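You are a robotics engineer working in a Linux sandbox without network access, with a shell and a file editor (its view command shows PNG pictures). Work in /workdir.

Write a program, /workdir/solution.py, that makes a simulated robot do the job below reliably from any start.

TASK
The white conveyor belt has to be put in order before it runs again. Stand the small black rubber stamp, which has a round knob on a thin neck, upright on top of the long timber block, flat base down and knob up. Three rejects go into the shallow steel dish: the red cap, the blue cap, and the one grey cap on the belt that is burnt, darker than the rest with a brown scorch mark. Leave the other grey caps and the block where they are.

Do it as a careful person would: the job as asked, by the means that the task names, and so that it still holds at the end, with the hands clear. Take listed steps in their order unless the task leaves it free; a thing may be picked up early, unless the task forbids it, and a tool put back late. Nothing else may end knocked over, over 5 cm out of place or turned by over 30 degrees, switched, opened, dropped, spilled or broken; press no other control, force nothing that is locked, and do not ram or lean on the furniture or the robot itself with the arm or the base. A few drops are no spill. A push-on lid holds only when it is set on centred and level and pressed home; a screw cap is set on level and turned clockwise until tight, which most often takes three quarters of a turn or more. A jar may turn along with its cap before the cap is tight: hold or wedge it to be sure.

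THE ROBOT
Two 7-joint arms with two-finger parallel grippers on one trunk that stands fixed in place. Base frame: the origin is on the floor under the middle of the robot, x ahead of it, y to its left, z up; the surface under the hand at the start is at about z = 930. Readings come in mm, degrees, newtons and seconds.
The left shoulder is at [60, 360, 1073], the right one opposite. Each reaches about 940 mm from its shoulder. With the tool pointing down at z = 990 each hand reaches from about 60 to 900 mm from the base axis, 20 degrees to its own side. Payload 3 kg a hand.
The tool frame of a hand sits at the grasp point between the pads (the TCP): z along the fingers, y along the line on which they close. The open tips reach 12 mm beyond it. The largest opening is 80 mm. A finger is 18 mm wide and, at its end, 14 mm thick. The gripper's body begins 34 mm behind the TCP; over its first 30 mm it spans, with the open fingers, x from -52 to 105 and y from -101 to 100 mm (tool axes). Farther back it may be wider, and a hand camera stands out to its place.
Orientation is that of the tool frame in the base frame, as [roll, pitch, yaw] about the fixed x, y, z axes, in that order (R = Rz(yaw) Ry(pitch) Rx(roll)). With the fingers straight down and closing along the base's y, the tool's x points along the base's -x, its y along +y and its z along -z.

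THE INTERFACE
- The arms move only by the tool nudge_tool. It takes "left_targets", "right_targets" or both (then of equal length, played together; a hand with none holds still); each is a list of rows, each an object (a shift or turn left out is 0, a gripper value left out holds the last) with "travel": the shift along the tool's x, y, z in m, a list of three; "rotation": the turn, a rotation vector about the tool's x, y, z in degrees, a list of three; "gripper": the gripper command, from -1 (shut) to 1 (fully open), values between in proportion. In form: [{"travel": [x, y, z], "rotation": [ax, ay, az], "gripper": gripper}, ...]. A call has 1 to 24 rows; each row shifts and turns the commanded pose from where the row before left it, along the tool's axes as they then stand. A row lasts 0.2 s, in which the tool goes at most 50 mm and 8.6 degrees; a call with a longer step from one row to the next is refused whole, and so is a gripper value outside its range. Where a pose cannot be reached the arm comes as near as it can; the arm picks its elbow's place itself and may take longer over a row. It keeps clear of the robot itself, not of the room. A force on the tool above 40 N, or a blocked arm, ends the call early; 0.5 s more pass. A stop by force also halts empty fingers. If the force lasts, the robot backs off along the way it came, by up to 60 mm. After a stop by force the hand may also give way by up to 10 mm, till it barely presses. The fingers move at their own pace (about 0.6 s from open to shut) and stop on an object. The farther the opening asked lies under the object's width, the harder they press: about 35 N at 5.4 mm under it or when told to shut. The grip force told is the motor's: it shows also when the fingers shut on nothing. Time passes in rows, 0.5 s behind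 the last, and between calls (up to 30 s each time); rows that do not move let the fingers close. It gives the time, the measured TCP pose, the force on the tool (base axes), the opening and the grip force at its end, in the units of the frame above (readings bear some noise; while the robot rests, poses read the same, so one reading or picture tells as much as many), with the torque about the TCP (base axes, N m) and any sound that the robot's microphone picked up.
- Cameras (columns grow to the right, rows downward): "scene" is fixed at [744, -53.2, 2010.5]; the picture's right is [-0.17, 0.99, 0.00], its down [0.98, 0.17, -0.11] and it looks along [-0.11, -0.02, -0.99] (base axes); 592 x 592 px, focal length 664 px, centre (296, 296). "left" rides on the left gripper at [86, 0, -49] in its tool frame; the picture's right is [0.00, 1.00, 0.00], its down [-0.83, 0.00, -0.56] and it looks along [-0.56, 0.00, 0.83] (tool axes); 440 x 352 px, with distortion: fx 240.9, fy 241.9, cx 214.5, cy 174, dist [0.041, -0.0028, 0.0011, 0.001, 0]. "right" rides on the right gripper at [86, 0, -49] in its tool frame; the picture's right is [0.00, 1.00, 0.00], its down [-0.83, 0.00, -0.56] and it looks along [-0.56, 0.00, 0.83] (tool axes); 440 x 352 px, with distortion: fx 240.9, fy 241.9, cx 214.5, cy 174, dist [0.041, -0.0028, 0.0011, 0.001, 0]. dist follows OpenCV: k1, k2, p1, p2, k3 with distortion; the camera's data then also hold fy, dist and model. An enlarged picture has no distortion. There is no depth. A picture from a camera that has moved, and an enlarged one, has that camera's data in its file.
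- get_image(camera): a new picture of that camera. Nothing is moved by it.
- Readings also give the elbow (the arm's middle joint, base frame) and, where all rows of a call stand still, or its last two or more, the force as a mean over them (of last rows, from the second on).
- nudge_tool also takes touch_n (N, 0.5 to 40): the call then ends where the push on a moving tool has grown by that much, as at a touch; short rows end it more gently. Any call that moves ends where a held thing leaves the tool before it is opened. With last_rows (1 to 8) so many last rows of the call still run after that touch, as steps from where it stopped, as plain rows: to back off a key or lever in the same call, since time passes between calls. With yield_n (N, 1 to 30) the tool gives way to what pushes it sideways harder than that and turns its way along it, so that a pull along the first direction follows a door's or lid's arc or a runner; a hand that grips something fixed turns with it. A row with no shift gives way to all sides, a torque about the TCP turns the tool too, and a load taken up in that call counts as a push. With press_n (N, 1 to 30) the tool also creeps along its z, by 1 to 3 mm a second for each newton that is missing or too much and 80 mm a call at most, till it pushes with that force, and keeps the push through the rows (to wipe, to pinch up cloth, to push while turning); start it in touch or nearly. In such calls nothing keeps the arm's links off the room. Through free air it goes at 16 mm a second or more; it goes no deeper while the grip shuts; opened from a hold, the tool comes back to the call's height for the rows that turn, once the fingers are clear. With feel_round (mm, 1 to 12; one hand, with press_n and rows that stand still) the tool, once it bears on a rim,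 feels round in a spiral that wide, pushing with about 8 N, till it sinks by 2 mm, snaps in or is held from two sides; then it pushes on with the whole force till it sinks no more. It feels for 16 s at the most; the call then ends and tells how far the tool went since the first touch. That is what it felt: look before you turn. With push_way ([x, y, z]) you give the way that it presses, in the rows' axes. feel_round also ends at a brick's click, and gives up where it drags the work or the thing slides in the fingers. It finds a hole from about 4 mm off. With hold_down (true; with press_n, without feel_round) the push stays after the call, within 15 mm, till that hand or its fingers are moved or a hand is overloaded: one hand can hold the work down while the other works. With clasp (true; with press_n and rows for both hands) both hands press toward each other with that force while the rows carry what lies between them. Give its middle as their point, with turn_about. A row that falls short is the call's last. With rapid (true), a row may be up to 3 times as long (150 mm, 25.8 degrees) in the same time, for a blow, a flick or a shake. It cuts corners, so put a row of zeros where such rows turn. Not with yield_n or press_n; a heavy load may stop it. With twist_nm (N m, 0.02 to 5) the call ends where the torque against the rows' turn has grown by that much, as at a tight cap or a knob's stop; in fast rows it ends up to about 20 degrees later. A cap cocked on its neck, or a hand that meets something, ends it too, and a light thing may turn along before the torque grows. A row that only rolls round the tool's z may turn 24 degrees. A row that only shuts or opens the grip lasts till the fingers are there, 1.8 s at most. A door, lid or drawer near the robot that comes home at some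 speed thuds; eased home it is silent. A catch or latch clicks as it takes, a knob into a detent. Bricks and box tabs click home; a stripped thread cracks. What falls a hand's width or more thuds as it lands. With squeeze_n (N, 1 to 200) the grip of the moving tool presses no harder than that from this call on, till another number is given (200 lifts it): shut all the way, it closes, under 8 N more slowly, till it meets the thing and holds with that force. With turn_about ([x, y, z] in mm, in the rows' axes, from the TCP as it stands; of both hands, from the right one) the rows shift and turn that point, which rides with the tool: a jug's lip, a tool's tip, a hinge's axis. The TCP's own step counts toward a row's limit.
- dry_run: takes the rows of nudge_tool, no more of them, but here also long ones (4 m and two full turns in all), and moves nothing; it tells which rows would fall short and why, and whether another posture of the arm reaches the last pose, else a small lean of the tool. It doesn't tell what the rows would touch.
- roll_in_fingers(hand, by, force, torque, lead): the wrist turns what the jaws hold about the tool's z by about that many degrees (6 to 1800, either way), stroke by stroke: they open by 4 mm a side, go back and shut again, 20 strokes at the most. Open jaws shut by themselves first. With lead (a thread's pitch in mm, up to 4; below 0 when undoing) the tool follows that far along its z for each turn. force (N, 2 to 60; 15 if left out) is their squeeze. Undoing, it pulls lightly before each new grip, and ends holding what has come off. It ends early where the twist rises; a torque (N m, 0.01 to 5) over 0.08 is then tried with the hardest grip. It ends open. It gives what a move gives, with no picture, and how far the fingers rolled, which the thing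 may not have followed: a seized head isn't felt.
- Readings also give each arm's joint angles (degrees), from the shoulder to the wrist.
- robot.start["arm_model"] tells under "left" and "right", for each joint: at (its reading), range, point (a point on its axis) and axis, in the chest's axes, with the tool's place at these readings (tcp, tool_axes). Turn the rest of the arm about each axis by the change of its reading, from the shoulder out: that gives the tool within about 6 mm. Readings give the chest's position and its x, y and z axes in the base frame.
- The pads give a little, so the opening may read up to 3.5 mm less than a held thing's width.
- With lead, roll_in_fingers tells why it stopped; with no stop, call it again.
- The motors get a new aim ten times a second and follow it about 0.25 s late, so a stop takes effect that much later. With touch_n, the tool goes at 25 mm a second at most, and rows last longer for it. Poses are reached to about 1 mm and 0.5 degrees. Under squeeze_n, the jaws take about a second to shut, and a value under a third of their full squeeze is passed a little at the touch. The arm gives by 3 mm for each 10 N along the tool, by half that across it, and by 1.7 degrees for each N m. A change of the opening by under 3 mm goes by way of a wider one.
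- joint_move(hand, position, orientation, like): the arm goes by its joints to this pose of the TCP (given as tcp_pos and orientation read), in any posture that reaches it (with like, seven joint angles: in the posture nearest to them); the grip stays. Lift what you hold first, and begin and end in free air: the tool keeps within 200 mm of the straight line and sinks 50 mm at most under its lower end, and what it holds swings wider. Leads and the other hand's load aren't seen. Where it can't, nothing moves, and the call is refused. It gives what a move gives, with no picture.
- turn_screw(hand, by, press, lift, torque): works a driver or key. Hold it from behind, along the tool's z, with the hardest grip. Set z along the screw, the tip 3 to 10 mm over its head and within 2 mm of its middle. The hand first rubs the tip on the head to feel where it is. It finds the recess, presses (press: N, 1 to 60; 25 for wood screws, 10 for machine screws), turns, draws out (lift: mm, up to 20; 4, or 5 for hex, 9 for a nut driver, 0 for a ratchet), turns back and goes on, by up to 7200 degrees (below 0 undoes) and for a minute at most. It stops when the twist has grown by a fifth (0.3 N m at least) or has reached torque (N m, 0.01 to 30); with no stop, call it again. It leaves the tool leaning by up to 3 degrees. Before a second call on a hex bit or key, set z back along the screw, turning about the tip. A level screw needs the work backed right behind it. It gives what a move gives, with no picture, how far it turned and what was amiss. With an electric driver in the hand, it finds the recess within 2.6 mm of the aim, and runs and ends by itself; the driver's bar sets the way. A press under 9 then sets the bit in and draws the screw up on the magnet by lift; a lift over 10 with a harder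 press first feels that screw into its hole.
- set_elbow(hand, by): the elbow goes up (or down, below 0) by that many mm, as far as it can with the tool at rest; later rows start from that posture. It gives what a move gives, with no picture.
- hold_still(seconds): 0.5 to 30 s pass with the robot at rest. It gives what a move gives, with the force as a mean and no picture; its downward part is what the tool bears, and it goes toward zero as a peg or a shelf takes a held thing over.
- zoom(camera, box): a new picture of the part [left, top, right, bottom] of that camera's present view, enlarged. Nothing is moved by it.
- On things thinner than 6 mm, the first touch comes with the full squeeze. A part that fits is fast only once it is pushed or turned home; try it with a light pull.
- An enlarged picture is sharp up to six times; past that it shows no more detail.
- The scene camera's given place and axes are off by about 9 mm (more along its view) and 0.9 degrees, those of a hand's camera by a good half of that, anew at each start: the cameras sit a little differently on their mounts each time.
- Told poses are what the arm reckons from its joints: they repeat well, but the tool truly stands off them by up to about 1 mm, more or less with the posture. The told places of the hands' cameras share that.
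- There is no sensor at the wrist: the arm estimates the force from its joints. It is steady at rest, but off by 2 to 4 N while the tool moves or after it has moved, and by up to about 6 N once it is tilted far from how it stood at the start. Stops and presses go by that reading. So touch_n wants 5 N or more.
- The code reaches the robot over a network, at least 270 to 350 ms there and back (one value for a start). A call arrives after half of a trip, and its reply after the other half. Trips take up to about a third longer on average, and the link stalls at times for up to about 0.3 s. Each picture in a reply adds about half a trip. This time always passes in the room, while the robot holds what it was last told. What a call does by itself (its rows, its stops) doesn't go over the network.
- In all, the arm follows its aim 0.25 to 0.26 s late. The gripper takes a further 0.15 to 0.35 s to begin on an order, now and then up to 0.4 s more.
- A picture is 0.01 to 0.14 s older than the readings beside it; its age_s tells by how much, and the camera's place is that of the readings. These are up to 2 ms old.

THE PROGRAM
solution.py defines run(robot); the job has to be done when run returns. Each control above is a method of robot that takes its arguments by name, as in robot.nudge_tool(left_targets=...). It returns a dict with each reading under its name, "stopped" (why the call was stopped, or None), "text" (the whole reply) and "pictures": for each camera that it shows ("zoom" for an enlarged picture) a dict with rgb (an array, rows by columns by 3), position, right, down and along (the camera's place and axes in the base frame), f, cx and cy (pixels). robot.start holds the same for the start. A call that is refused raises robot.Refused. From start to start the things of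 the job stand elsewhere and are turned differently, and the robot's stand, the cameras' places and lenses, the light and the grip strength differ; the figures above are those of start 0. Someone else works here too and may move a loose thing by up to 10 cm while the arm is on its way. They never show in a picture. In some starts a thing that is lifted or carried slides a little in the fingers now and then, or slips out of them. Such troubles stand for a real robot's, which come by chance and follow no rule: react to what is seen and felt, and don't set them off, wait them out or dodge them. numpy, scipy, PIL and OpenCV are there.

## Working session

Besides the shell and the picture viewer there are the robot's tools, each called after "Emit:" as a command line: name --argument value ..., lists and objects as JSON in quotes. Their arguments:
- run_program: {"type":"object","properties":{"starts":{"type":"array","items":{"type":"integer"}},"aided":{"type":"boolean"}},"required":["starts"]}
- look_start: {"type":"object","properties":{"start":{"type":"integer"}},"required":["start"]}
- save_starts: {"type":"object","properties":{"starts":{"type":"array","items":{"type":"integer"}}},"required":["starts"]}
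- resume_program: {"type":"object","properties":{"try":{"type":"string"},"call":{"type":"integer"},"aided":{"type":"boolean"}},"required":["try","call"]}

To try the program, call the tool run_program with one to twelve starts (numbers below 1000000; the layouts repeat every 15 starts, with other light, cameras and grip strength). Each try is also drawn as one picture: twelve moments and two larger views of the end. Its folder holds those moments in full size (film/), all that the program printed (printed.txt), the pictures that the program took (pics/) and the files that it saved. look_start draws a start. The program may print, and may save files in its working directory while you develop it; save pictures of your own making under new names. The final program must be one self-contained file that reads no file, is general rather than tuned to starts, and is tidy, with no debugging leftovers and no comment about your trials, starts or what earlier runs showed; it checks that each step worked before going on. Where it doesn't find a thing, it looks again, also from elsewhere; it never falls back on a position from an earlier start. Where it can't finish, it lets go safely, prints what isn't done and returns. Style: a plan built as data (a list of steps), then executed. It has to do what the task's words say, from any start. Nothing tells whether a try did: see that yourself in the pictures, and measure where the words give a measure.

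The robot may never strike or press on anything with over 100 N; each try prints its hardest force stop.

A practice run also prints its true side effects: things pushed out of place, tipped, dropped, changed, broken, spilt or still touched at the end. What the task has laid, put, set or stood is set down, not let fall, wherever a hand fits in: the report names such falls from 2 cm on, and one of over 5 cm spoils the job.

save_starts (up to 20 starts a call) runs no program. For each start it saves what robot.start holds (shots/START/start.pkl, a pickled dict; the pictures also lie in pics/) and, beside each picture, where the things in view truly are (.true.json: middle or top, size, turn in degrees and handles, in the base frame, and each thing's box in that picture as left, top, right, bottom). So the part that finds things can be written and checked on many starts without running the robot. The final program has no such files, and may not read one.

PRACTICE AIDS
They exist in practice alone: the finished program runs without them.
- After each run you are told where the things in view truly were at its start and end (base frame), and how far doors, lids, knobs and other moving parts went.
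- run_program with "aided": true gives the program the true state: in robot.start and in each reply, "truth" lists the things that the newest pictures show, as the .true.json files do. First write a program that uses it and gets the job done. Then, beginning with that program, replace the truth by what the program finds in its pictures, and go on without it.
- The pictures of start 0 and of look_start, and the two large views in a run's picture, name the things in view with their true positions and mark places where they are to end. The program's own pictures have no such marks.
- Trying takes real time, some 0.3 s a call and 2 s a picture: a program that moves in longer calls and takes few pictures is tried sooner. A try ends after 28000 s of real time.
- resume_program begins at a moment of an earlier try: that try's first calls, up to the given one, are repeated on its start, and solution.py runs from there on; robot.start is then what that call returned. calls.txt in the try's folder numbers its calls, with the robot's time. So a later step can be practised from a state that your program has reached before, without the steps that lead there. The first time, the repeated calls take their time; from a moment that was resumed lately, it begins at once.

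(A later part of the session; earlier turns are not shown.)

```bash
cd /workdir/dev; cat p4_rig.py p5_plan.py
```

```text
from p3_vision import *


# ---------------------------------------------------------------- the robot's controls

FREE_PACE, CARRY_PACE, SLOW_PACE, FINE_PACE = (45.0, 8.0), (28.0, 6.0), (5.0, 4.0), (1.5, 2.0)
ROWS_A_CALL = 24
LOAD_BALL = balls([[0, 0, 10]], 60.0)


class Mishap(Exception):
    """Something went otherwise than planned, so that it is time to look and plan again."""
    weight = 1


class DeadEnd(Mishap):
    """Looking or planning has come to nothing."""
    weight = 4


class Hindrance(Mishap):
    """A hand could not get to a pose."""
    weight = 2

    def __init__(self, hand, pose, reason):
        super().__init__(f"the {hand} hand cannot go on: {reason}")
        self.hand, self.pose = hand, pose


class Rig:
    """The robot's controls, in terms of poses."""

    def __init__(self, robot):
        self.robot, self.reading = robot, robot.start
        self.arms = {hand: Arm(hand, robot.start) for hand in HANDS}
        self.mounts = {camera: np.zeros(6) for camera in MOUNT_DOUBT}
        self.frames = {camera: np.shape(picture["rgb"])[1::-1] for camera, picture in robot.start["pictures"].items()}

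    def pose(self, hand):
        pose = shift(self.reading[hand + "_tcp_pos"])
        pose[:3, :3] = Rotation.from_euler("xyz", self.reading[hand + "_orientation"], degrees=True).as_matrix()
        return pose

    def joints(self, hand):
        return np.array(self.reading[hand + "_joint angles"])

    def opening(self, hand):
        return self.reading[hand + "_width"]

    def rows(self, hand, poses):
        stops = np.concatenate([self.pose(hand)[None], poses])
        return [{"travel": (step[:3, 3] / 1000).tolist(), "rotation": rotation_vector(step).tolist()}
                for step in np.linalg.inv(stops[:-1]) @ stops[1:]]

    def nudge(self, hand, rows, **options):
        self.reading = self.robot.nudge_tool(**{hand + "_targets": rows}, **options)
        return self.reading["stopped"]

    def reaches(self, hand, poses):
        """Whether the arm can go straight from pose to pose."""
        try:
            return "fall short" not in self.robot.dry_run(**{hand + "_targets": self.rows(hand, poses)})["text"]
        except self.robot.Refused:
            return False

    def feel(self, hand, goal, pace, **options):
        """Go straight toward the goal, and tell what stopped the hand, if anything did."""
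        rows = self.rows(hand, between(self.pose(hand), goal, *pace))
        for first in range(0, len(rows), ROWS_A_CALL):
            if self.nudge(hand, rows[first:first + ROWS_A_CALL], **options):
                break
        return self.reading["stopped"]

    def check_stop(self, hand, goal):
        stopped = self.reading["stopped"]
        if stopped and "left the tool" in stopped:
            raise Mishap(f"the {hand} hand has lost what it held")
        if stopped:
            raise Hindrance(hand, goal, stopped)

    def glide(self, hand, goal, pace=FREE_PACE, **options):
        """Go straight to the goal."""
        if max(gap(self.pose(hand), goal)) < 2:
            return
        self.feel(hand, goal, pace, **options)
        self.check_stop(hand, goal)
        distance, angle = gap(self.pose(hand), goal)
        if distance > 12 or angle > 6:
            raise Hindrance(hand, goal, "its aim is out of reach")

    def swing(self, hand, goal, joints):
        """Go by the joints, through free air, to the goal in the given posture, or else to a place just short of it."""
        with warnings.catch_warnings():
            warnings.simplefilter("ignore")
            angles = Rotation.from_matrix(goal[:3, :3]).as_euler("xyz", degrees=True)
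        inward = unit((self.arms[hand].shoulder - goal[:3, 3]) * [1, 1, 0])
        for short in (0, 10, 25, 45, 70):
            with suppress(self.robot.Refused):
                self.reading = self.robot.joint_move(hand=hand, position=(goal[:3, 3] + short * inward).tolist(),
                                                     orientation=angles.tolist(), like=joints.tolist())
                self.check_stop(hand, goal)
                return True
        return False

    def grip(self, hand, opening, **options):
        """Send the fingers to an opening, and tell where they end."""
        self.nudge(hand, [{"gripper": 2 * opening / FULL_OPENING - 1}, {}, {}], **options)
        return self.opening(hand)

    def look(self, camera, box=None):
        if box is None:
            picture = self.robot.get_image(camera=camera)["pictures"][camera]
        else:
            picture = self.robot.zoom(camera=camera, box=box)["pictures"]["zoom"]
        spheres, fingers = [], []
        for hand in HANDS:
            pose, opening = self.pose(hand), self.opening(hand)
            if hand == camera:
                fingers = [apply(pose, corners(np.subtract(low, 4), np.add(high, 4)))
                           for low, high in finger_boxes(opening)]
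            else:
                spheres += [self.arms[hand].link_balls(self.joints(hand)[None])[0],
                            carry(pose, np.vstack([HAND_BALLS, finger_balls(opening), LOAD_BALL]))]
        return View(camera, picture, self.mounts[camera], np.vstack(spheres), fingers)

    def enlarge(self, view, place, field):
        """An enlarged picture, field mm high, of a place that the camera's present view shows."""
        frame = np.array(self.frames[view.camera])
        size = frame * np.clip(field * view.scale(place) / frame[1], 1 / 6, 1)
        corner = np.clip(view.project(place) - size / 2, 0, frame - size)
        return self.look(view.camera, np.r_[corner, corner + size].astype(int).tolist())
from p4_rig import *


# ---------------------------------------------------------------- planning

HOVER, LIFT, FLOOR_GAP, PAD_END, PINCH_DEPTH = 70.0, 30.0, 2.5, 12.0, 9.0
OPENINGS = {"stamp": 42.0, "cap": 54.0, "dish": 30.0}
RELEASE_OPENINGS = {"stamp": 44.0, "cap": 48.0, "dish": 24.0}
RELAY_COST = 3.0
SAFE_LEVEL, SWING = BELT_Z + 230, 50.0
STAMP_ROOM = ((-110, -25, BLOCK_SIZE[2]), (110, 25, BLOCK_SIZE[2] + 80))
HANDY_SPOT = np.array([570.0, 0.0, BELT_Z])
CAMERA_PLACE, CAMERA_SLANT = np.array([86.0, 0.0, -49.0]), 34.2


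def lack(value, least, plenty):
    """A cost: none from plenty on, 1 at least, and endless under that."""
    return np.where(value < least, np.inf, (np.maximum(plenty - value, 0) / (plenty - least)) ** 2)


def hand_pose(place, heading, lean):
    """A hand that points down and leans toward the heading, which is also the way that its camera looks."""
    return shift(place) @ turn(Z, heading) @ turn(Y, -np.asarray(lean, float)) @ turn(Y, 180)


def backed(poses, distance=HOVER):
    return poses @ shift(-distance * Z)


def lifted(poses, height=LIFT):
    return shift(height * Z) @ poses


def wall_pinch(around, side, slant, depth=PINCH_DEPTH):
    """Tool poses, in the dish's frame, that pinch its wall; the slant is a lean along the rim."""
    wall = shift([DISH_RADIUS - 1, 0, DISH_HEIGHT]) @ turn(Y, DISH_FLARE) @ DOWN @ shift(np.multiply.outer(depth, Z))
    return turn(Z, around) @ wall @ turn(Z, 90 * side) @ turn(Y, slant)


def skin_balls(shape):
    return balls(np.vstack(SHAPES[shape]))


@dataclass
class Move:
    """How one hand takes a thing, and in what pose it leaves it at the goal."""
    hand: str
    goal: str
    grasp: np.ndarray
    rest: np.ndarray
    cost: float


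class Planner:
    def __init__(self, arms, world):
        self.arms, self.world = arms, world
        self.hindered = {hand: [] for hand in arms}

    def shunned(self, hand, poses):
        """A cost for poses like those at which the hand has been hindered."""
        costs = np.zeros(len(poses))
        for pose in self.hindered[hand]:
            near = np.linalg.norm(poses[:, :3, 3] - pose[:3, 3], axis=1) < 2 * HOVER
            costs += 4 * near * (np.linalg.norm(rotation_vector(pose[:3, :3].T @ poses[:, :3, :3]), axis=1) < 30)
        return costs

    def strain(self, hand, poses, costs, opening, held=None):
        """Add to the costs how tight each pose is for the hand and the arm; also gives the postures."""
        arm, clearance = self.arms[hand], self.world.clearance
        joints = np.zeros((len(poses), 7))
        slack = np.min([arm.slack(stage) for stage in (poses, backed(poses), lifted(poses))], axis=0)
        costs = costs + 2 * lack(slack, 3, 40) + self.shunned(hand, poses)
        fingers = finger_balls(opening)
        whole = np.vstack([HAND_BALLS, fingers])
        tests = (lambda at: 3 * lack(clearance(carry(at, fingers), [held], floor_slack=30), 1.5, 14),
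                 lambda at: 3 * lack(clearance(carry(at, HAND_BALLS), [held]), 3, 22),
                 lambda at: lack(clearance(carry(backed(at, HOVER / 2), whole), [held]), 3, 10))
        for test in tests:
            alive = np.isfinite(costs)
            if alive.any():
                costs[alive] += test(poses[alive])
        alive = np.isfinite(costs)
        if alive.any():
            joints[alive], more = self.postures(hand, poses[alive])
            costs[alive] += more
        return costs, joints

    def postures(self, hand, poses):
        """The arm's postures for tool poses, and how tight each is for its joints and links."""
        arm = self.arms[hand]
        joints, reached = arm.solve(poses)
        links = arm.link_balls(joints)
        return joints, (np.where(reached, 0, np.inf) + lack(arm.freedom(joints), 6, 30)
                        + lack(self.world.clearance(links, guard=RAIL_HEIGHT), 0, 30)
                        + lack(self.world.clearance(links[:, 3:]), -20, 30).clip(max=1) * 2)

    @staticmethod
    def grasps(thing):
        """Tool poses that take hold of a thing, their costs, and a label that is the same for like holds."""
        if thing.shape == "stamp":
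            spin, lean, flip = grid(np.arange(0, 360, 5), np.arange(-48, 79, 6), [0, 180])
            poses = thing.pose @ shift(KNOB_HEIGHT * Z) @ turn(Z, spin) @ turn(Y, 90 + lean) @ turn(Z, flip)
            costs = 6 * poses[:, 2, 1] ** 2 + lack(-poses[:, 2, 2], 0.15, 0.5) + ((lean - 22) / 50) ** 2
            labels = lean + flip
        elif thing.shape == "dish":
            around, side, slant = grid(np.arange(0, 360, 10), [-1, 1], [-30, -15, 0, 15, 30])
            return thing.pose @ wall_pinch(around, side, slant), (slant / 30) ** 2, around // 30 + 12 * side
        else:
            heading, labels = grid(np.arange(0, 360, 10), np.arange(-42, 43, 7))
            poses, costs = hand_pose(np.tile(thing.place, (len(heading), 1)), heading, labels), (labels / 30) ** 2
        wide = OPENINGS[thing.shape] / 2 + 14
        tips = apply(poses, corners((-9, -wide, PAD_END), (9, wide, PAD_END)))
        rise = np.maximum(thing.floor + FLOOR_GAP - tips[..., 2].min(axis=1), 0)
        upward = poses[:, 2, :3] * [1, 0, 1]
        offset = upward * (rise / np.maximum((upward ** 2).sum(axis=1), 1e-3))[:, None]
        return poses @ shift(offset), costs + 2 * lack(PAD_END + offset[:, 2], 3, 9), labels

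    def holds(self, name):
        """The feasible holds on a thing as (cost, hand, tool pose, posture), the best first."""
        thing = self.world.things[name]
        poses, costs, labels = self.grasps(thing)
        options = []
        for hand in HANDS:
            totals, joints = self.strain(hand, poses, costs, OPENINGS[thing.shape], name)
            bests = {np.where(labels == label, totals, np.inf).argmin() for label in np.unique(labels)}
            options += [(totals[best], hand, poses[best], joints[best]) for best in bests if np.isfinite(totals[best])]
        return sorted(options, key=lambda option: option[0])

    def lies_past_block(self, name):
        """Whether the arm that fetches a thing would pass where the stamp is to stand."""
        for _, hand, grasp, joints in self.holds(name)[:1]:
            arm = np.vstack([self.arms[hand].link_balls(joints[None])[0], carry(grasp, HAND_BALLS)])
            arm = carry(np.linalg.inv(self.world.things["block"].pose), arm)
            return bool((box_distance(arm[:, :3], *STAMP_ROOM) - arm[:, 3]).min() < 20)
        return False

    def spots_on_block(self):
        """Upright poses along the block's top, and their costs."""
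        along, yaw = grid(np.arange(-90, 91, 30), np.arange(0, 360, 10))
        poses = self.world.things["block"].pose @ shift(np.outer(along, X) + BLOCK_SIZE[2] * Z) @ turn(Z, yaw)
        return poses, (along / 80) ** 2 + 1.5 * np.sin(np.radians(yaw)) ** 2

    def spots_in_dish(self, name):
        """Three places side by side, none toward the belt's nearest edge; failing those, any other or on top."""
        world, dish = self.world, self.world.things["dish"].place
        edge = (180, 270, 0, 90)[np.argmin(np.r_[dish[:2] - world.low, world.high - dish[:2]])]
        places = np.vstack([ring(32, 0, 12), ring(20, 0, 6), ring(20, CAP_HEIGHT, 6)])
        places = apply(shift([*dish[:2], DISH_FLOOR]) @ turn(Z, edge + 60), places)
        costs = np.r_[3.0 * (np.arange(12) % 4 > 0), np.full(6, 4.0), np.full(6, 12.0)]
        for other in set(REJECTS) & set(world.things) - {name}:
            room = np.linalg.norm((places[:18] - world.things[other].place)[:, :2], axis=1)
            costs[:18] += lack(room, 2 * CAP_RADIUS, 50)
        spot, yaw = grid(np.arange(len(places)), np.arange(0, 360, 20))
        return shift(places[spot.astype(int)]) @ turn(Z, yaw), costs[spot.astype(int)]

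    def spots_on_belt(self, name):
        """Free places that both hands reach with ease."""
        offsets = np.column_stack(grid(np.arange(-100, 151, 50), np.arange(-200, 201, 50), [0]))
        room = self.world.clearance(balls(HANDY_SPOT + offsets + 20 * Z)[:, None], [name], floor_slack=999)
        costs = (offsets ** 2).sum(axis=1) / 150 ** 2 + 4 * lack(room, 60, 140)
        best, yaw = grid(np.argsort(costs)[:10], np.arange(0, 360, 20))
        return shift(HANDY_SPOT + offsets[best.astype(int)]) @ turn(Z, yaw), costs[best.astype(int)]

    def rests(self, name, goal):
        """Poses in which a thing may be left at the goal, and their costs."""
        if goal == "block":
            return self.spots_on_block()
        if name == "dish":
            return self.world.dish_home @ turn(Z, np.zeros(1)), np.zeros(1)
        thing = self.world.things[name]
        spots, costs = self.spots_in_dish(name) if goal == "dish" else self.spots_on_belt(name)
        return spots @ shift(-thing.place * [1, 1, 0] - thing.floor * Z) @ thing.pose, costs

    def release(self, name, rests, hand, hold, joints):
        """The best tool pose for letting go in one of the rests, and its cost; hold is the thing's pose in the tool."""
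        poses = rests[0] @ np.linalg.inv(hold)
        costs, postures = self.strain(hand, poses, rests[1], RELEASE_OPENINGS[shape_of(name)], name)
        costs += (np.abs(postures - joints).max(axis=1) / 150) ** 2
        return poses[costs.argmin()], costs.min()

    def move(self, name, goal):
        """The best way to bring a thing to the goal in one go, or None."""
        rests, best = self.rests(name, goal), None
        for cost, hand, grasp, joints in self.holds(name):
            if best is None or cost + rests[1].min() < best.cost:
                hold = np.linalg.inv(grasp) @ self.world.things[name].pose
                release, more = self.release(name, rests, hand, hold, joints)
                if cost + more < (np.inf if best is None else best.cost):
                    best = Move(hand, goal, grasp, release @ hold, cost + more)
        return best

    def next_move(self, name, goal):
        """The move to the goal or, where two moves are much the easier, to a handier place on the belt; or None."""
        direct = self.move(name, goal)
        if goal == "belt" or (direct and direct.cost < RELAY_COST):
            return direct
        relay = self.move(name, "belt")
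        if not (direct and relay):
            return direct or relay
        thing = self.world.things[name]
        self.world.things[name] = replace(thing, pose=relay.rest, floor=BELT_Z)
        onward = self.move(name, goal)
        self.world.things[name] = thing
        return relay if onward and relay.cost + onward.cost + RELAY_COST < direct.cost else direct

    def raised(self, hand, pose, rise):
        """The pose lifted by so much, and drawn in as far as the arm's length asks."""
        arm = self.arms[hand]
        if rise <= 0:
            return pose
        inward = unit((arm.shoulder - pose[:3, 3]) * [1, 1, 0])
        options = shift(np.outer(np.arange(0, 400, 5), inward) + rise * Z) @ pose
        return options[np.argmax(arm.slack(options) > min(20, arm.slack(pose)))]

    def aloft(self, hand, pose, spheres):
        """The pose raised till the spheres and the wrist stand above everything on the belt."""
        placed = carry(pose, np.vstack([spheres, WRIST_BALL]))
        return self.raised(hand, pose, SAFE_LEVEL - (placed[:, 2] - placed[:, 3]).min())

    def route(self, hand, start, goal, spheres, skip):
        """The lowest clear way of straight legs from start to goal, or None."""
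        wanted = min(20, self.world.clearance(carry(np.array([start, goal]), spheres), skip).min() - 1)
        for height in np.arange(min(start[2, 3], goal[2, 3]), BELT_Z + 400, 25):
            stops = [start, *(self.raised(hand, end, height - end[2, 3]) for end in (start, goal)), goal]
            legs = [(a, b) for a, b in zip(stops, stops[1:]) if a is not b]
            way = np.concatenate([between(a, b, 15, 6) for a, b in legs])
            if self.world.clearance(carry(way, spheres), skip).min() > wanted:
                return np.array([b for _, b in legs])
        return None

    def flight(self, hand, joints, goal, spheres):
        """Poses and postures, a short swing apart, that lead aloft from a posture to a place over the goal."""
        arm, over = self.arms[hand], self.aloft(hand, goal, spheres)
        last = arm.solve(over[None], arm.solve(goal[None])[0])[0][0]
        way = np.linspace(joints, last, 2 + int(np.abs(last - joints).max() / SWING))[1:]
        poses = np.array([*(self.aloft(hand, pose, spheres) for pose in arm.forward(way)[0][:-1]), over])
        return poses, arm.solve(poses, way)[0]

    def viewpoints(self, place, distance, hands):
        """Hands and poses from which a hand's camera sees a place, each from another side, the best first."""
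        far, slant, heading = grid(distance * np.array([1, 1.3, 1.7]), [10, 25, 40, 55], np.arange(0, 360, 15))
        poses = (hand_pose(np.tile(place, (len(far), 1)), heading, slant - CAMERA_SLANT)
                 @ shift(-CAMERA_PLACE - np.outer(far, turn(Y, -CAMERA_SLANT)[:3, 2])))
        room = self.world.clearance(carry(poses, np.vstack([HAND_BALLS, finger_balls(FULL_OPENING)])))
        costs = (slant / 35) ** 2 + 2 * (far / distance - 1) + lack(room, 30, 60)
        costs[self.world.hidden(place, apply(poses, CAMERA_PLACE[None])[:, 0], 4)] = np.inf
        totals = np.array([self.strain(hand, poses, costs, FULL_OPENING)[0] for hand in hands])
        while np.isfinite(totals.min()):
            hand, best = np.unravel_index(totals.argmin(), totals.shape)
            yield hands[hand], poses[best]
            totals[:, np.cos(np.radians(heading - heading[best])) > 0.4] = np.inf
```

```bash
cd /workdir/dev; cat p6_rake.py; cat rtest.py; cat sdata.py
```

```text
from p5_plan import *


# ---------------------------------------------------------------- planning to draw in a stamp that no hand reaches
#
# The empty dish serves as a rake: pinched by its wall and stood on edge, it reaches past the fingers.
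# Its blade is the part that is low enough to meet the lying stamp. Places on the belt are complex numbers here.

RAYS = np.exp(2j * np.pi * np.arange(24) / 24)
STAMP_DISCS = np.array([*((x, 0, z, 3) for x, z in product((-28, 28), (3, 17))),
                        *((x, 0, 10, 10) for x in (-21, -10, 0, 10, 21)), (0, 0, 48, 5), (0, 0, KNOB_HEIGHT, 11)])
STAMP_CENTRE, STAMP_GYRATION, FRICTION_ANGLE = 16.0, 34.0, np.radians(35)
BLADE_TOP, RUN_UP, AIM_DOUBT = 27.0, 8.0, 4.0
EASY_REACH, LANE = 760.0, 110.0
MOVABLE = ("stamp", "dish", *REJECTS)


def planar(points):
    return points[..., 0] + 1j * points[..., 1]


def spatial(places, z=0.0):
    return np.stack(np.broadcast_arrays(places.real, places.imag, z), axis=-1)


def along_rays(places):
    return np.stack([places.real, places.imag], axis=-1) @ np.array([RAYS.real, RAYS.imag])


def blades(tilt, height):
    """For dishes so tilted and so high over the belt: how far the blade extends along each ray, and the dish's z."""
    sine, cosine = np.sin(np.radians(tilt))[:, None], np.cos(np.radians(tilt))[:, None]
    z, radius = np.array(DISH_PROFILE).T
    lows = z * cosine - radius * sine
    room = BLADE_TOP - height[:, None] - lows + lows.min(axis=1, keepdims=True)
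    angles = np.arccos(np.clip(1 - room / (radius * sine), -1, 1))[..., None] * np.linspace(-1, 1, 9)
    arcs = (z * sine)[..., None] + radius[:, None] * (np.cos(angles) * cosine[..., None] + 1j * np.sin(angles))
    extents = np.where(room[..., None] >= 0, along_rays(arcs).max(axis=2), -999).max(axis=1)
    return extents, BELT_Z + height - lows.min(axis=1)


def pushed(discs, centre, extents, ways, steps=60):
    """Where the stamp's discs end after blades have gone their ways: it slides with friction and without momentum."""
    each, radii, step, ahead = np.arange(len(ways)), STAMP_DISCS[:, 3], ways / steps, ways / np.abs(ways)
    for _ in range(steps):
        discs, centre = discs - step[:, None], centre - step
        beyond = along_rays(discs) - extents[:, None]
        gaps = beyond.max(axis=2) - radii
        deepest = gaps.argmin(axis=1)
        normal = RAYS[beyond[each, deepest].argmax(axis=1)]
        lever = 1j * (discs[each, deepest] - radii[deepest] * normal - centre) / STAMP_GYRATION
        sticking = ahead - lever * (lever.conj() * ahead).real / (1 + np.abs(lever) ** 2)
        force = normal * np.exp(1j * np.clip(np.angle(sticking / normal), -FRICTION_ANGLE, FRICTION_ANGLE))
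        spin = (lever.conj() * force).real
        size = np.maximum(-gaps[each, deepest], 0) / np.maximum(((force + lever * spin) / normal).real, 0.4)
        turned = (discs - centre[:, None]) * np.exp(1j * size * spin / STAMP_GYRATION)[:, None]
        centre = centre + size * force
        discs = centre[:, None] + turned
    return discs + ways[:, None]


def passing_distance(block, spheres, ways):
    """The least gap to the block that each set of spheres has as it goes its level way."""
    points, axis = spheres[..., :3] - block.place, planar(block.pose[:3, 0])
    half = (ways / axis)[:, None] / 2
    places, across = planar(points) / axis + half, 1j * half / np.abs(half)
    length, width, height = BLOCK_BOX[1]
    aside = np.max([np.abs(places.real) - np.abs(half.real) - length, np.abs(places.imag) - np.abs(half.imag) - width,
                    np.abs((places / across).real) - length * np.abs(across.real) - width * np.abs(across.imag)], axis=0)
    over = points[..., 2] - height
    gaps = np.where((aside > 0) & (over > 0), np.hypot(aside, over), np.maximum(aside, over))
    return (gaps - spheres[..., 3]).min(axis=1)


def breed(rate, low, high, chance, size=48):
    """Differential evolution in families, each of which starts between its own bounds; the worse families die out.

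    Gives the best numbers of every family.
    """
    def rated(numbers, bounds):
        return rate(numbers.reshape(-1, low.shape[1]), bounds.ravel()).reshape(bounds.shape)

    members = chance.uniform(low[:, None], high[:, None], (len(low), size, low.shape[1]))
    costs = rated(members, np.full(members.shape[:2], np.inf))
    for generation in range(130):
        alive = np.argsort(costs.min(axis=1))[:len(low) if generation < 35 else 6 if generation < 65 else 3]
        parents, rows = members[alive], np.arange(len(alive))[:, None]
        ranks = chance.integers(0, [size // 4, size, size], (len(alive), size, 3))
        leader, one, other = (parents[rows, np.argsort(costs[alive])[rows, rank]] for rank in np.moveaxis(ranks, 2, 0))
        trials = parents + chance.uniform(0.3, 0.9, (len(alive), size, 1)) * (leader - parents + one - other)
        if generation < 8:
            trials = chance.uniform(low[alive, None], high[alive, None], parents.shape)
        trials = trials.clip(low.min(axis=0), high.max(axis=0))
        tried = rated(trials, costs[alive])
        members[alive] = np.where((tried < costs[alive])[..., None], trials, parents)
        costs[alive] = np.minimum(tried, costs[alive])
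    return members[np.arange(len(low)), costs.argmin(axis=1)]


@dataclass
class Stroke:
    """One straight sweep of the dish, planned for a stamp that lies just so."""
    hand: str
    stamp: Thing
    start: np.ndarray
    way: np.ndarray
    level: np.ndarray
    cost: float


class RakePlanner(Planner):
    def __init__(self, arms, world):
        super().__init__(arms, world)
        self.chance = np.random.default_rng(0)

    def remoteness(self, discs):
        """How far a stamp, given by its discs, lies from an easy grasp."""
        middle, knob = (discs[..., 0] + discs[..., 3] + 2 * discs[..., -1]) / 4, spatial(discs[..., -1], BELT_Z + 15)
        far = np.min([np.abs(middle - planar(arm.shoulder)) for arm in self.arms.values()], axis=0)
        return np.maximum(far - EASY_REACH, 0) + np.maximum(70 - self.world.things["block"].distance(knob), 0) / 2

    def swung_up(self, hand, pose, height):
        """A pose raised by turning the whole arm about its shoulder, which keeps it as much in reach."""
        shoulder = self.arms[hand].shoulder
        away = pose[:3, 3] - shoulder
        swing = turn(np.cross(away, Z), np.degrees(height / np.linalg.norm(away)))
        return shift(shoulder) @ swing @ shift(-shoulder) @ pose

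    def laid_out(self, numbers):
        """From a sweep's numbers: the dish's pose just behind the stamp, the tool's, the way, and the blade."""
        heading, length, yaw, tilt, aside, height, around, slant, depth = numbers.T
        stamp = self.world.things["stamp"]
        extents, z = blades(tilt, height)
        facing, ahead = np.exp(1j * np.radians(yaw)), np.exp(1j * np.radians(heading))
        place = planar(apply(stamp.pose, STAMP_CENTRE * Z[None]))[0] + 1j * aside * ahead
        discs = (planar(apply(stamp.pose, STAMP_DISCS[:, :3])) - place[:, None]) / facing[:, None]
        gaps = along_rays(discs) - extents[:, None] - STAMP_DISCS[:, 3:] - RUN_UP
        closing = along_rays(ahead / facing)[:, None]
        run = np.where(closing > 0.02, gaps / np.maximum(closing, 0.02), -999).max(axis=2).min(axis=1)
        dishes = shift(spatial(place + run.clip(-200, 60) * ahead, z)) @ turn(Z, yaw) @ turn(Y, tilt)
        tools = dishes @ wall_pinch(around, 1, slant, depth)
        return dishes, tools @ turn(Z, 180.0 * (tools[:, 2, 0] < 0)), length * ahead, extents

    def outcomes(self, dishes, ways, extents):
        """The stamp's discs after each sweep, were the blade a little to one side and a little to the other."""
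        stamp, facing = self.world.things["stamp"], 1j * planar(dishes[:, :3, 1]) * -1
        points = planar(apply(stamp.pose, np.vstack([STAMP_DISCS[:, :3], STAMP_CENTRE * Z])))
        places = np.concatenate([planar(dishes[:, :3, 3]) + 1j * off * ways / np.abs(ways)
                                 for off in (-AIM_DOUBT, AIM_DOUBT)])[:, None]
        facing, ways = np.tile(facing, 2), np.tile(ways, 2)
        points = (points - places) / facing[:, None]
        after = pushed(points[:, :-1], points[:, -1], np.tile(extents, (2, 1)), ways / facing)
        return (after * facing[:, None] + places).reshape(2, len(dishes), len(STAMP_DISCS))

    def rate_strokes(self, hand, numbers, bounds):
        """What each sweep leaves to do and how tight it is, and whether it is sound; rated only as far as its bound."""
        world, arm, block = self.world, self.arms[hand], self.world.things["block"]
        dishes, tools, ways, extents = self.laid_out(numbers)
        costs = (numbers[:, 8].max() * 0 + PINCH_DEPTH - numbers[:, 8]) / 10 + np.abs(ways) / 400
        sound, some = np.ones(len(costs), bool), np.ones(len(costs), bool)

        def need(values, least, plenty):
            costs[some] += lack(np.maximum(values, least), least, plenty) + 0.7 * np.maximum(least - values, 0)
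            sound[some] &= values > least - 0.5
            return costs < bounds

        need(-tools[:, 2, 2], 0.15, 0.3)
        some = need(np.minimum(arm.slack(tools), arm.slack(shift(spatial(ways)) @ tools)), 1.5, 10)
        rim = carry(dishes[some], skin_balls("dish"))
        need(passing_distance(block, rim, ways[some]), 3, 8)
        rims = rim[:, ::2] + balls(spatial(np.outer([0.4, 0.7, 1], ways[some]).ravel())).reshape(3, -1, 1, 4)
        some = need(world.clearance(rims, ("block", *MOVABLE), 99).min(axis=0), 10, 25)
        body = carry(tools[some], np.vstack([HAND_BALLS, finger_balls(3)]))
        need((body[..., 2] - body[..., 3]).min(axis=1) - BELT_Z, 28, 40)
        some = need(passing_distance(block, body, ways[some]), -2, 8)
        after = self.outcomes(dishes[some], ways[some], extents[some])
        left = self.remoteness(after).mean(axis=0)
        costs[some] += left / 15
        before = self.remoteness(planar(apply(world.things["stamp"].pose, STAMP_DISCS[:, :3])))
        sound[some] &= before - left > 4
        ends = balls(spatial(after, BELT_Z + 15).reshape(-1, 3), 10).reshape(*after.shape, 4)
        need(world.clearance(ends, MOVABLE, 99).min(axis=0), -6, 15)
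        return costs, sound

    def stroke(self, hand):
        """The best sweep that a search finds for a hand, or None.

        A sweep is told by its heading and length; the dish's yaw, tilt, offset and height; and the pinch's place on
        the rim, slant and depth. The search's families differ in the yaw and in the side that is pinched.
        """
        stamp = self.world.things["stamp"]
        inward = bearing(self.arms[hand].shoulder - stamp.place)
        bounds = np.array([[(inward - 110, inward + 110), (50, 340), (inward + yaw, inward + yaw + 50), (5, 125),
                            (-80, 80), (5, 20), (around, around + 130), (-45, 45), (2, 8)]
                           for yaw, around in product(range(-150, 150, 50), (50, 180))], float)
        numbers = breed(lambda *both: self.rate_strokes(hand, *both)[0], bounds[..., 0], bounds[..., 1], self.chance)
        costs, sound = self.rate_strokes(hand, numbers, np.inf)
        dishes, tools, ways, _ = self.laid_out(numbers)
        for poses in (tools, shift(spatial(ways)) @ tools):
            costs += self.postures(hand, poses)[1] + self.shunned(hand, poses)
        best = np.where(sound, costs, np.inf).argmin()
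        if not (sound[best] and np.isfinite(costs[best])):
            return None
        level = turn(Z, numbers[best, 2]) @ np.linalg.inv(dishes[best]) @ tools[best]
        self.last = numbers[best], np.sort(np.where(sound, costs, np.inf))[:4]
        return Stroke(hand, replace(stamp), tools[best], spatial(ways[best]), level, costs[best])
from top import *
from study import start
def world(i,run='019'):
    return load(sorted(f for f in glob.glob(f'/workdir/runs/{run}_start{i}/view*.pkl') if int(f[-7:-4])>47)[0])[1]
def after(P,n):
    st=P.world.things['stamp']; D,T,w,e=P.laid_out(n[None]); o=P.outcomes(D,w,e)[:,0]; b=planar(apply(st.pose,STAMP_DISCS[:,:3]))
    return [shift(spatial(a[6]))@turn(Z,np.angle((a[-1]-a[6])/(b[-1]-b[6]),True))@shift(-spatial(b[6]))@st.pose for a in o], D[0]
if __name__=='__main__':
  ims=[]
  for i in map(int,sys.argv[3:]):
    W=world(i); P=RakePlanner({h:Arm(h,start(i%15)) for h in HANDS},W)
    P.chance=np.random.default_rng(int(time.time()*1000))
    for k in range(int(sys.argv[2])):
        t=time.time(); hand=min(HANDS,key=lambda h:np.linalg.norm(W.things['stamp'].place-P.arms[h].shoulder)); s=P.stroke(hand)
        if s is None:
            print(i,'none %.0fs'%(time.time()-t)); ims.append(top(W,k=0.9,lo=(700,-260),hi=(1110,320))); break
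        p,D=after(P,P.last[0]); im=top(W,[('dish',D,(0,160,0)),('dish',shift(s.way)@D,(0,160,0)),('stamp',p[0],(0,0,255)),('stamp',p[1],(255,0,255))],k=0.9,lo=(700,-260),hi=(1110,320))
        T=s.start; q=((T[[1,0],3]-[-260,700])*0.9).astype(int); r=(((T[:3,3]-80*T[:3,2])[[1,0]]-[-260,700])*0.9).astype(int); cv2.line(im,tuple(map(int,q)),tuple(map(int,r)),(255,0,0),2); ims.append(im)
        W.things['stamp'].pose=p[k%2]; keep=dict(W.things); [W.things.pop(n,None) for n in ('dish',*REJECTS)]; h=P.holds('stamp'); W.things.update(keep)
        print(i,hand[0],P.last[1],'sl %.1f'%P.arms[hand].slack(s.start),np.round(P.last[0]).astype(int),'->',p[0][:2,3].round(),p[1][:2,3].round(),'hold',h and (round(float(h[0][0]),1),h[0][1][0]),'%.0fs'%(time.time()-t),flush=True)
        if h: break
  sheet(ims,sys.argv[1],cols=4,h=300)
from top import *
import re
def strokes(pattern='/workdir/runs/020_start*'):
    out=[]
    for d in sorted(glob.glob(pattern)):
        tr=pickle.load(open(d+'/trace.pkl','rb')); views=sorted(glob.glob(d+'/view*.pkl'),key=lambda f:int(re.findall(r'view(\d+)',f)[0]))
        log=[l.rstrip().split(': ',1) for l in open(d+'/log.txt') if re.match(r'\d+: ',l)]
        for f in sorted(glob.glob(d+'/stroke*.pkl')):
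            s=pickle.load(open(f,'rb')); h=s['hand']
            rk=[int(n) for n,t in log if t.startswith('  rake') and s['n0']<int(n)<=s['n1']]
            if len(rk)<2: continue
            def tcp(n):
                r=[q for m,_,q in tr if m==n][0]; T=shift(r[h+'_tcp_pos']); T[:3,:3]=Rotation.from_euler('xyz',r[h+'_orientation'],degrees=True).as_matrix(); return T
            seen=[int(n) for n,t in log if t.startswith('  spot stamp') and int(n)>s['n1'] and '[' in t]
            if not seen: continue
            later=[v for v in views if int(re.findall(r'view(\d+)',v)[0])>seen[0]]
            if not later: continue
            aft=pickle.load(open(later[0],'rb'))['things']['stamp']['pose']
            W=World(); W.things={n:Thing(**t) for n,t in s['things'].items()}
            out.append(dict(s,name=d[-8:]+'/%d'%s['n0'],W=W,a=tcp(rk[0]),b=tcp(rk[1]),after=aft))
    return out
def predict(s):
    st=s['W'].things['stamp']; D=s['a']@s['hold']; pts=apply(D,SHAPES['dish'][0]); pts=pts[np.argsort(pts[:,2])[:36]]
    a=pushed(st,pts[None],((s['b']-s['a'])[:3,3])[None])[0]; b=carry(st.pose,STAMP_BALLS)
    return shift(a[1,:3])@turn(Z,bearing(a[-1]-a[1])-bearing(b[-1]-b[1]))@shift(-b[1,:3])@st.pose
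if __name__=='__main__':
    ims=[]; S=strokes(); pickle.dump(S,open('/tmp/strokes.pkl','wb'))
    for s in S:
        D=s['a']@s['hold']; p=predict(s); t=s['a']
        print(s['name'],s['hand'][0],'dish tilt %.0f axis-way %.0f'%(np.degrees(np.arccos(D[2,2])),(bearing(D[:3,2])-bearing(s['way'])+180)%360-180),'tool z down %.0f y %.0f'%(np.degrees(np.arcsin(-t[2,2])),np.degrees(np.arcsin(t[2,1]))),'low %.0f'%(apply(D,SHAPES['dish'][0])[:,2].min()-930),'pred',(p-s['W'].things['stamp'].pose)[:2,3],'real',(s['after']-s['W'].things['stamp'].pose)[:2,3])
        im=top(s['W'],[('dish',D,(0,160,0)),('dish',s['b']@s['hold'],(0,160,0)),('stamp',p,(255,0,255)),('stamp',s['after'],(0,0,255))],k=0.9,lo=(740,-200),hi=(1110,300))
        q=((t[[1,0],3]-[-200,740])*0.9).astype(int); r=(((t[:3,3]-80*t[:3,2])[[1,0]]-[-200,740])*0.9).astype(int); cv2.line(im,tuple(map(int,q)),tuple(map(int,r)),(255,0,0),2); cv2.putText(im,s['name'],(5,15),0,0.5,(0,0,0)); ims.append(im)
    sheet(ims[:20],cols=5,h=270)
```

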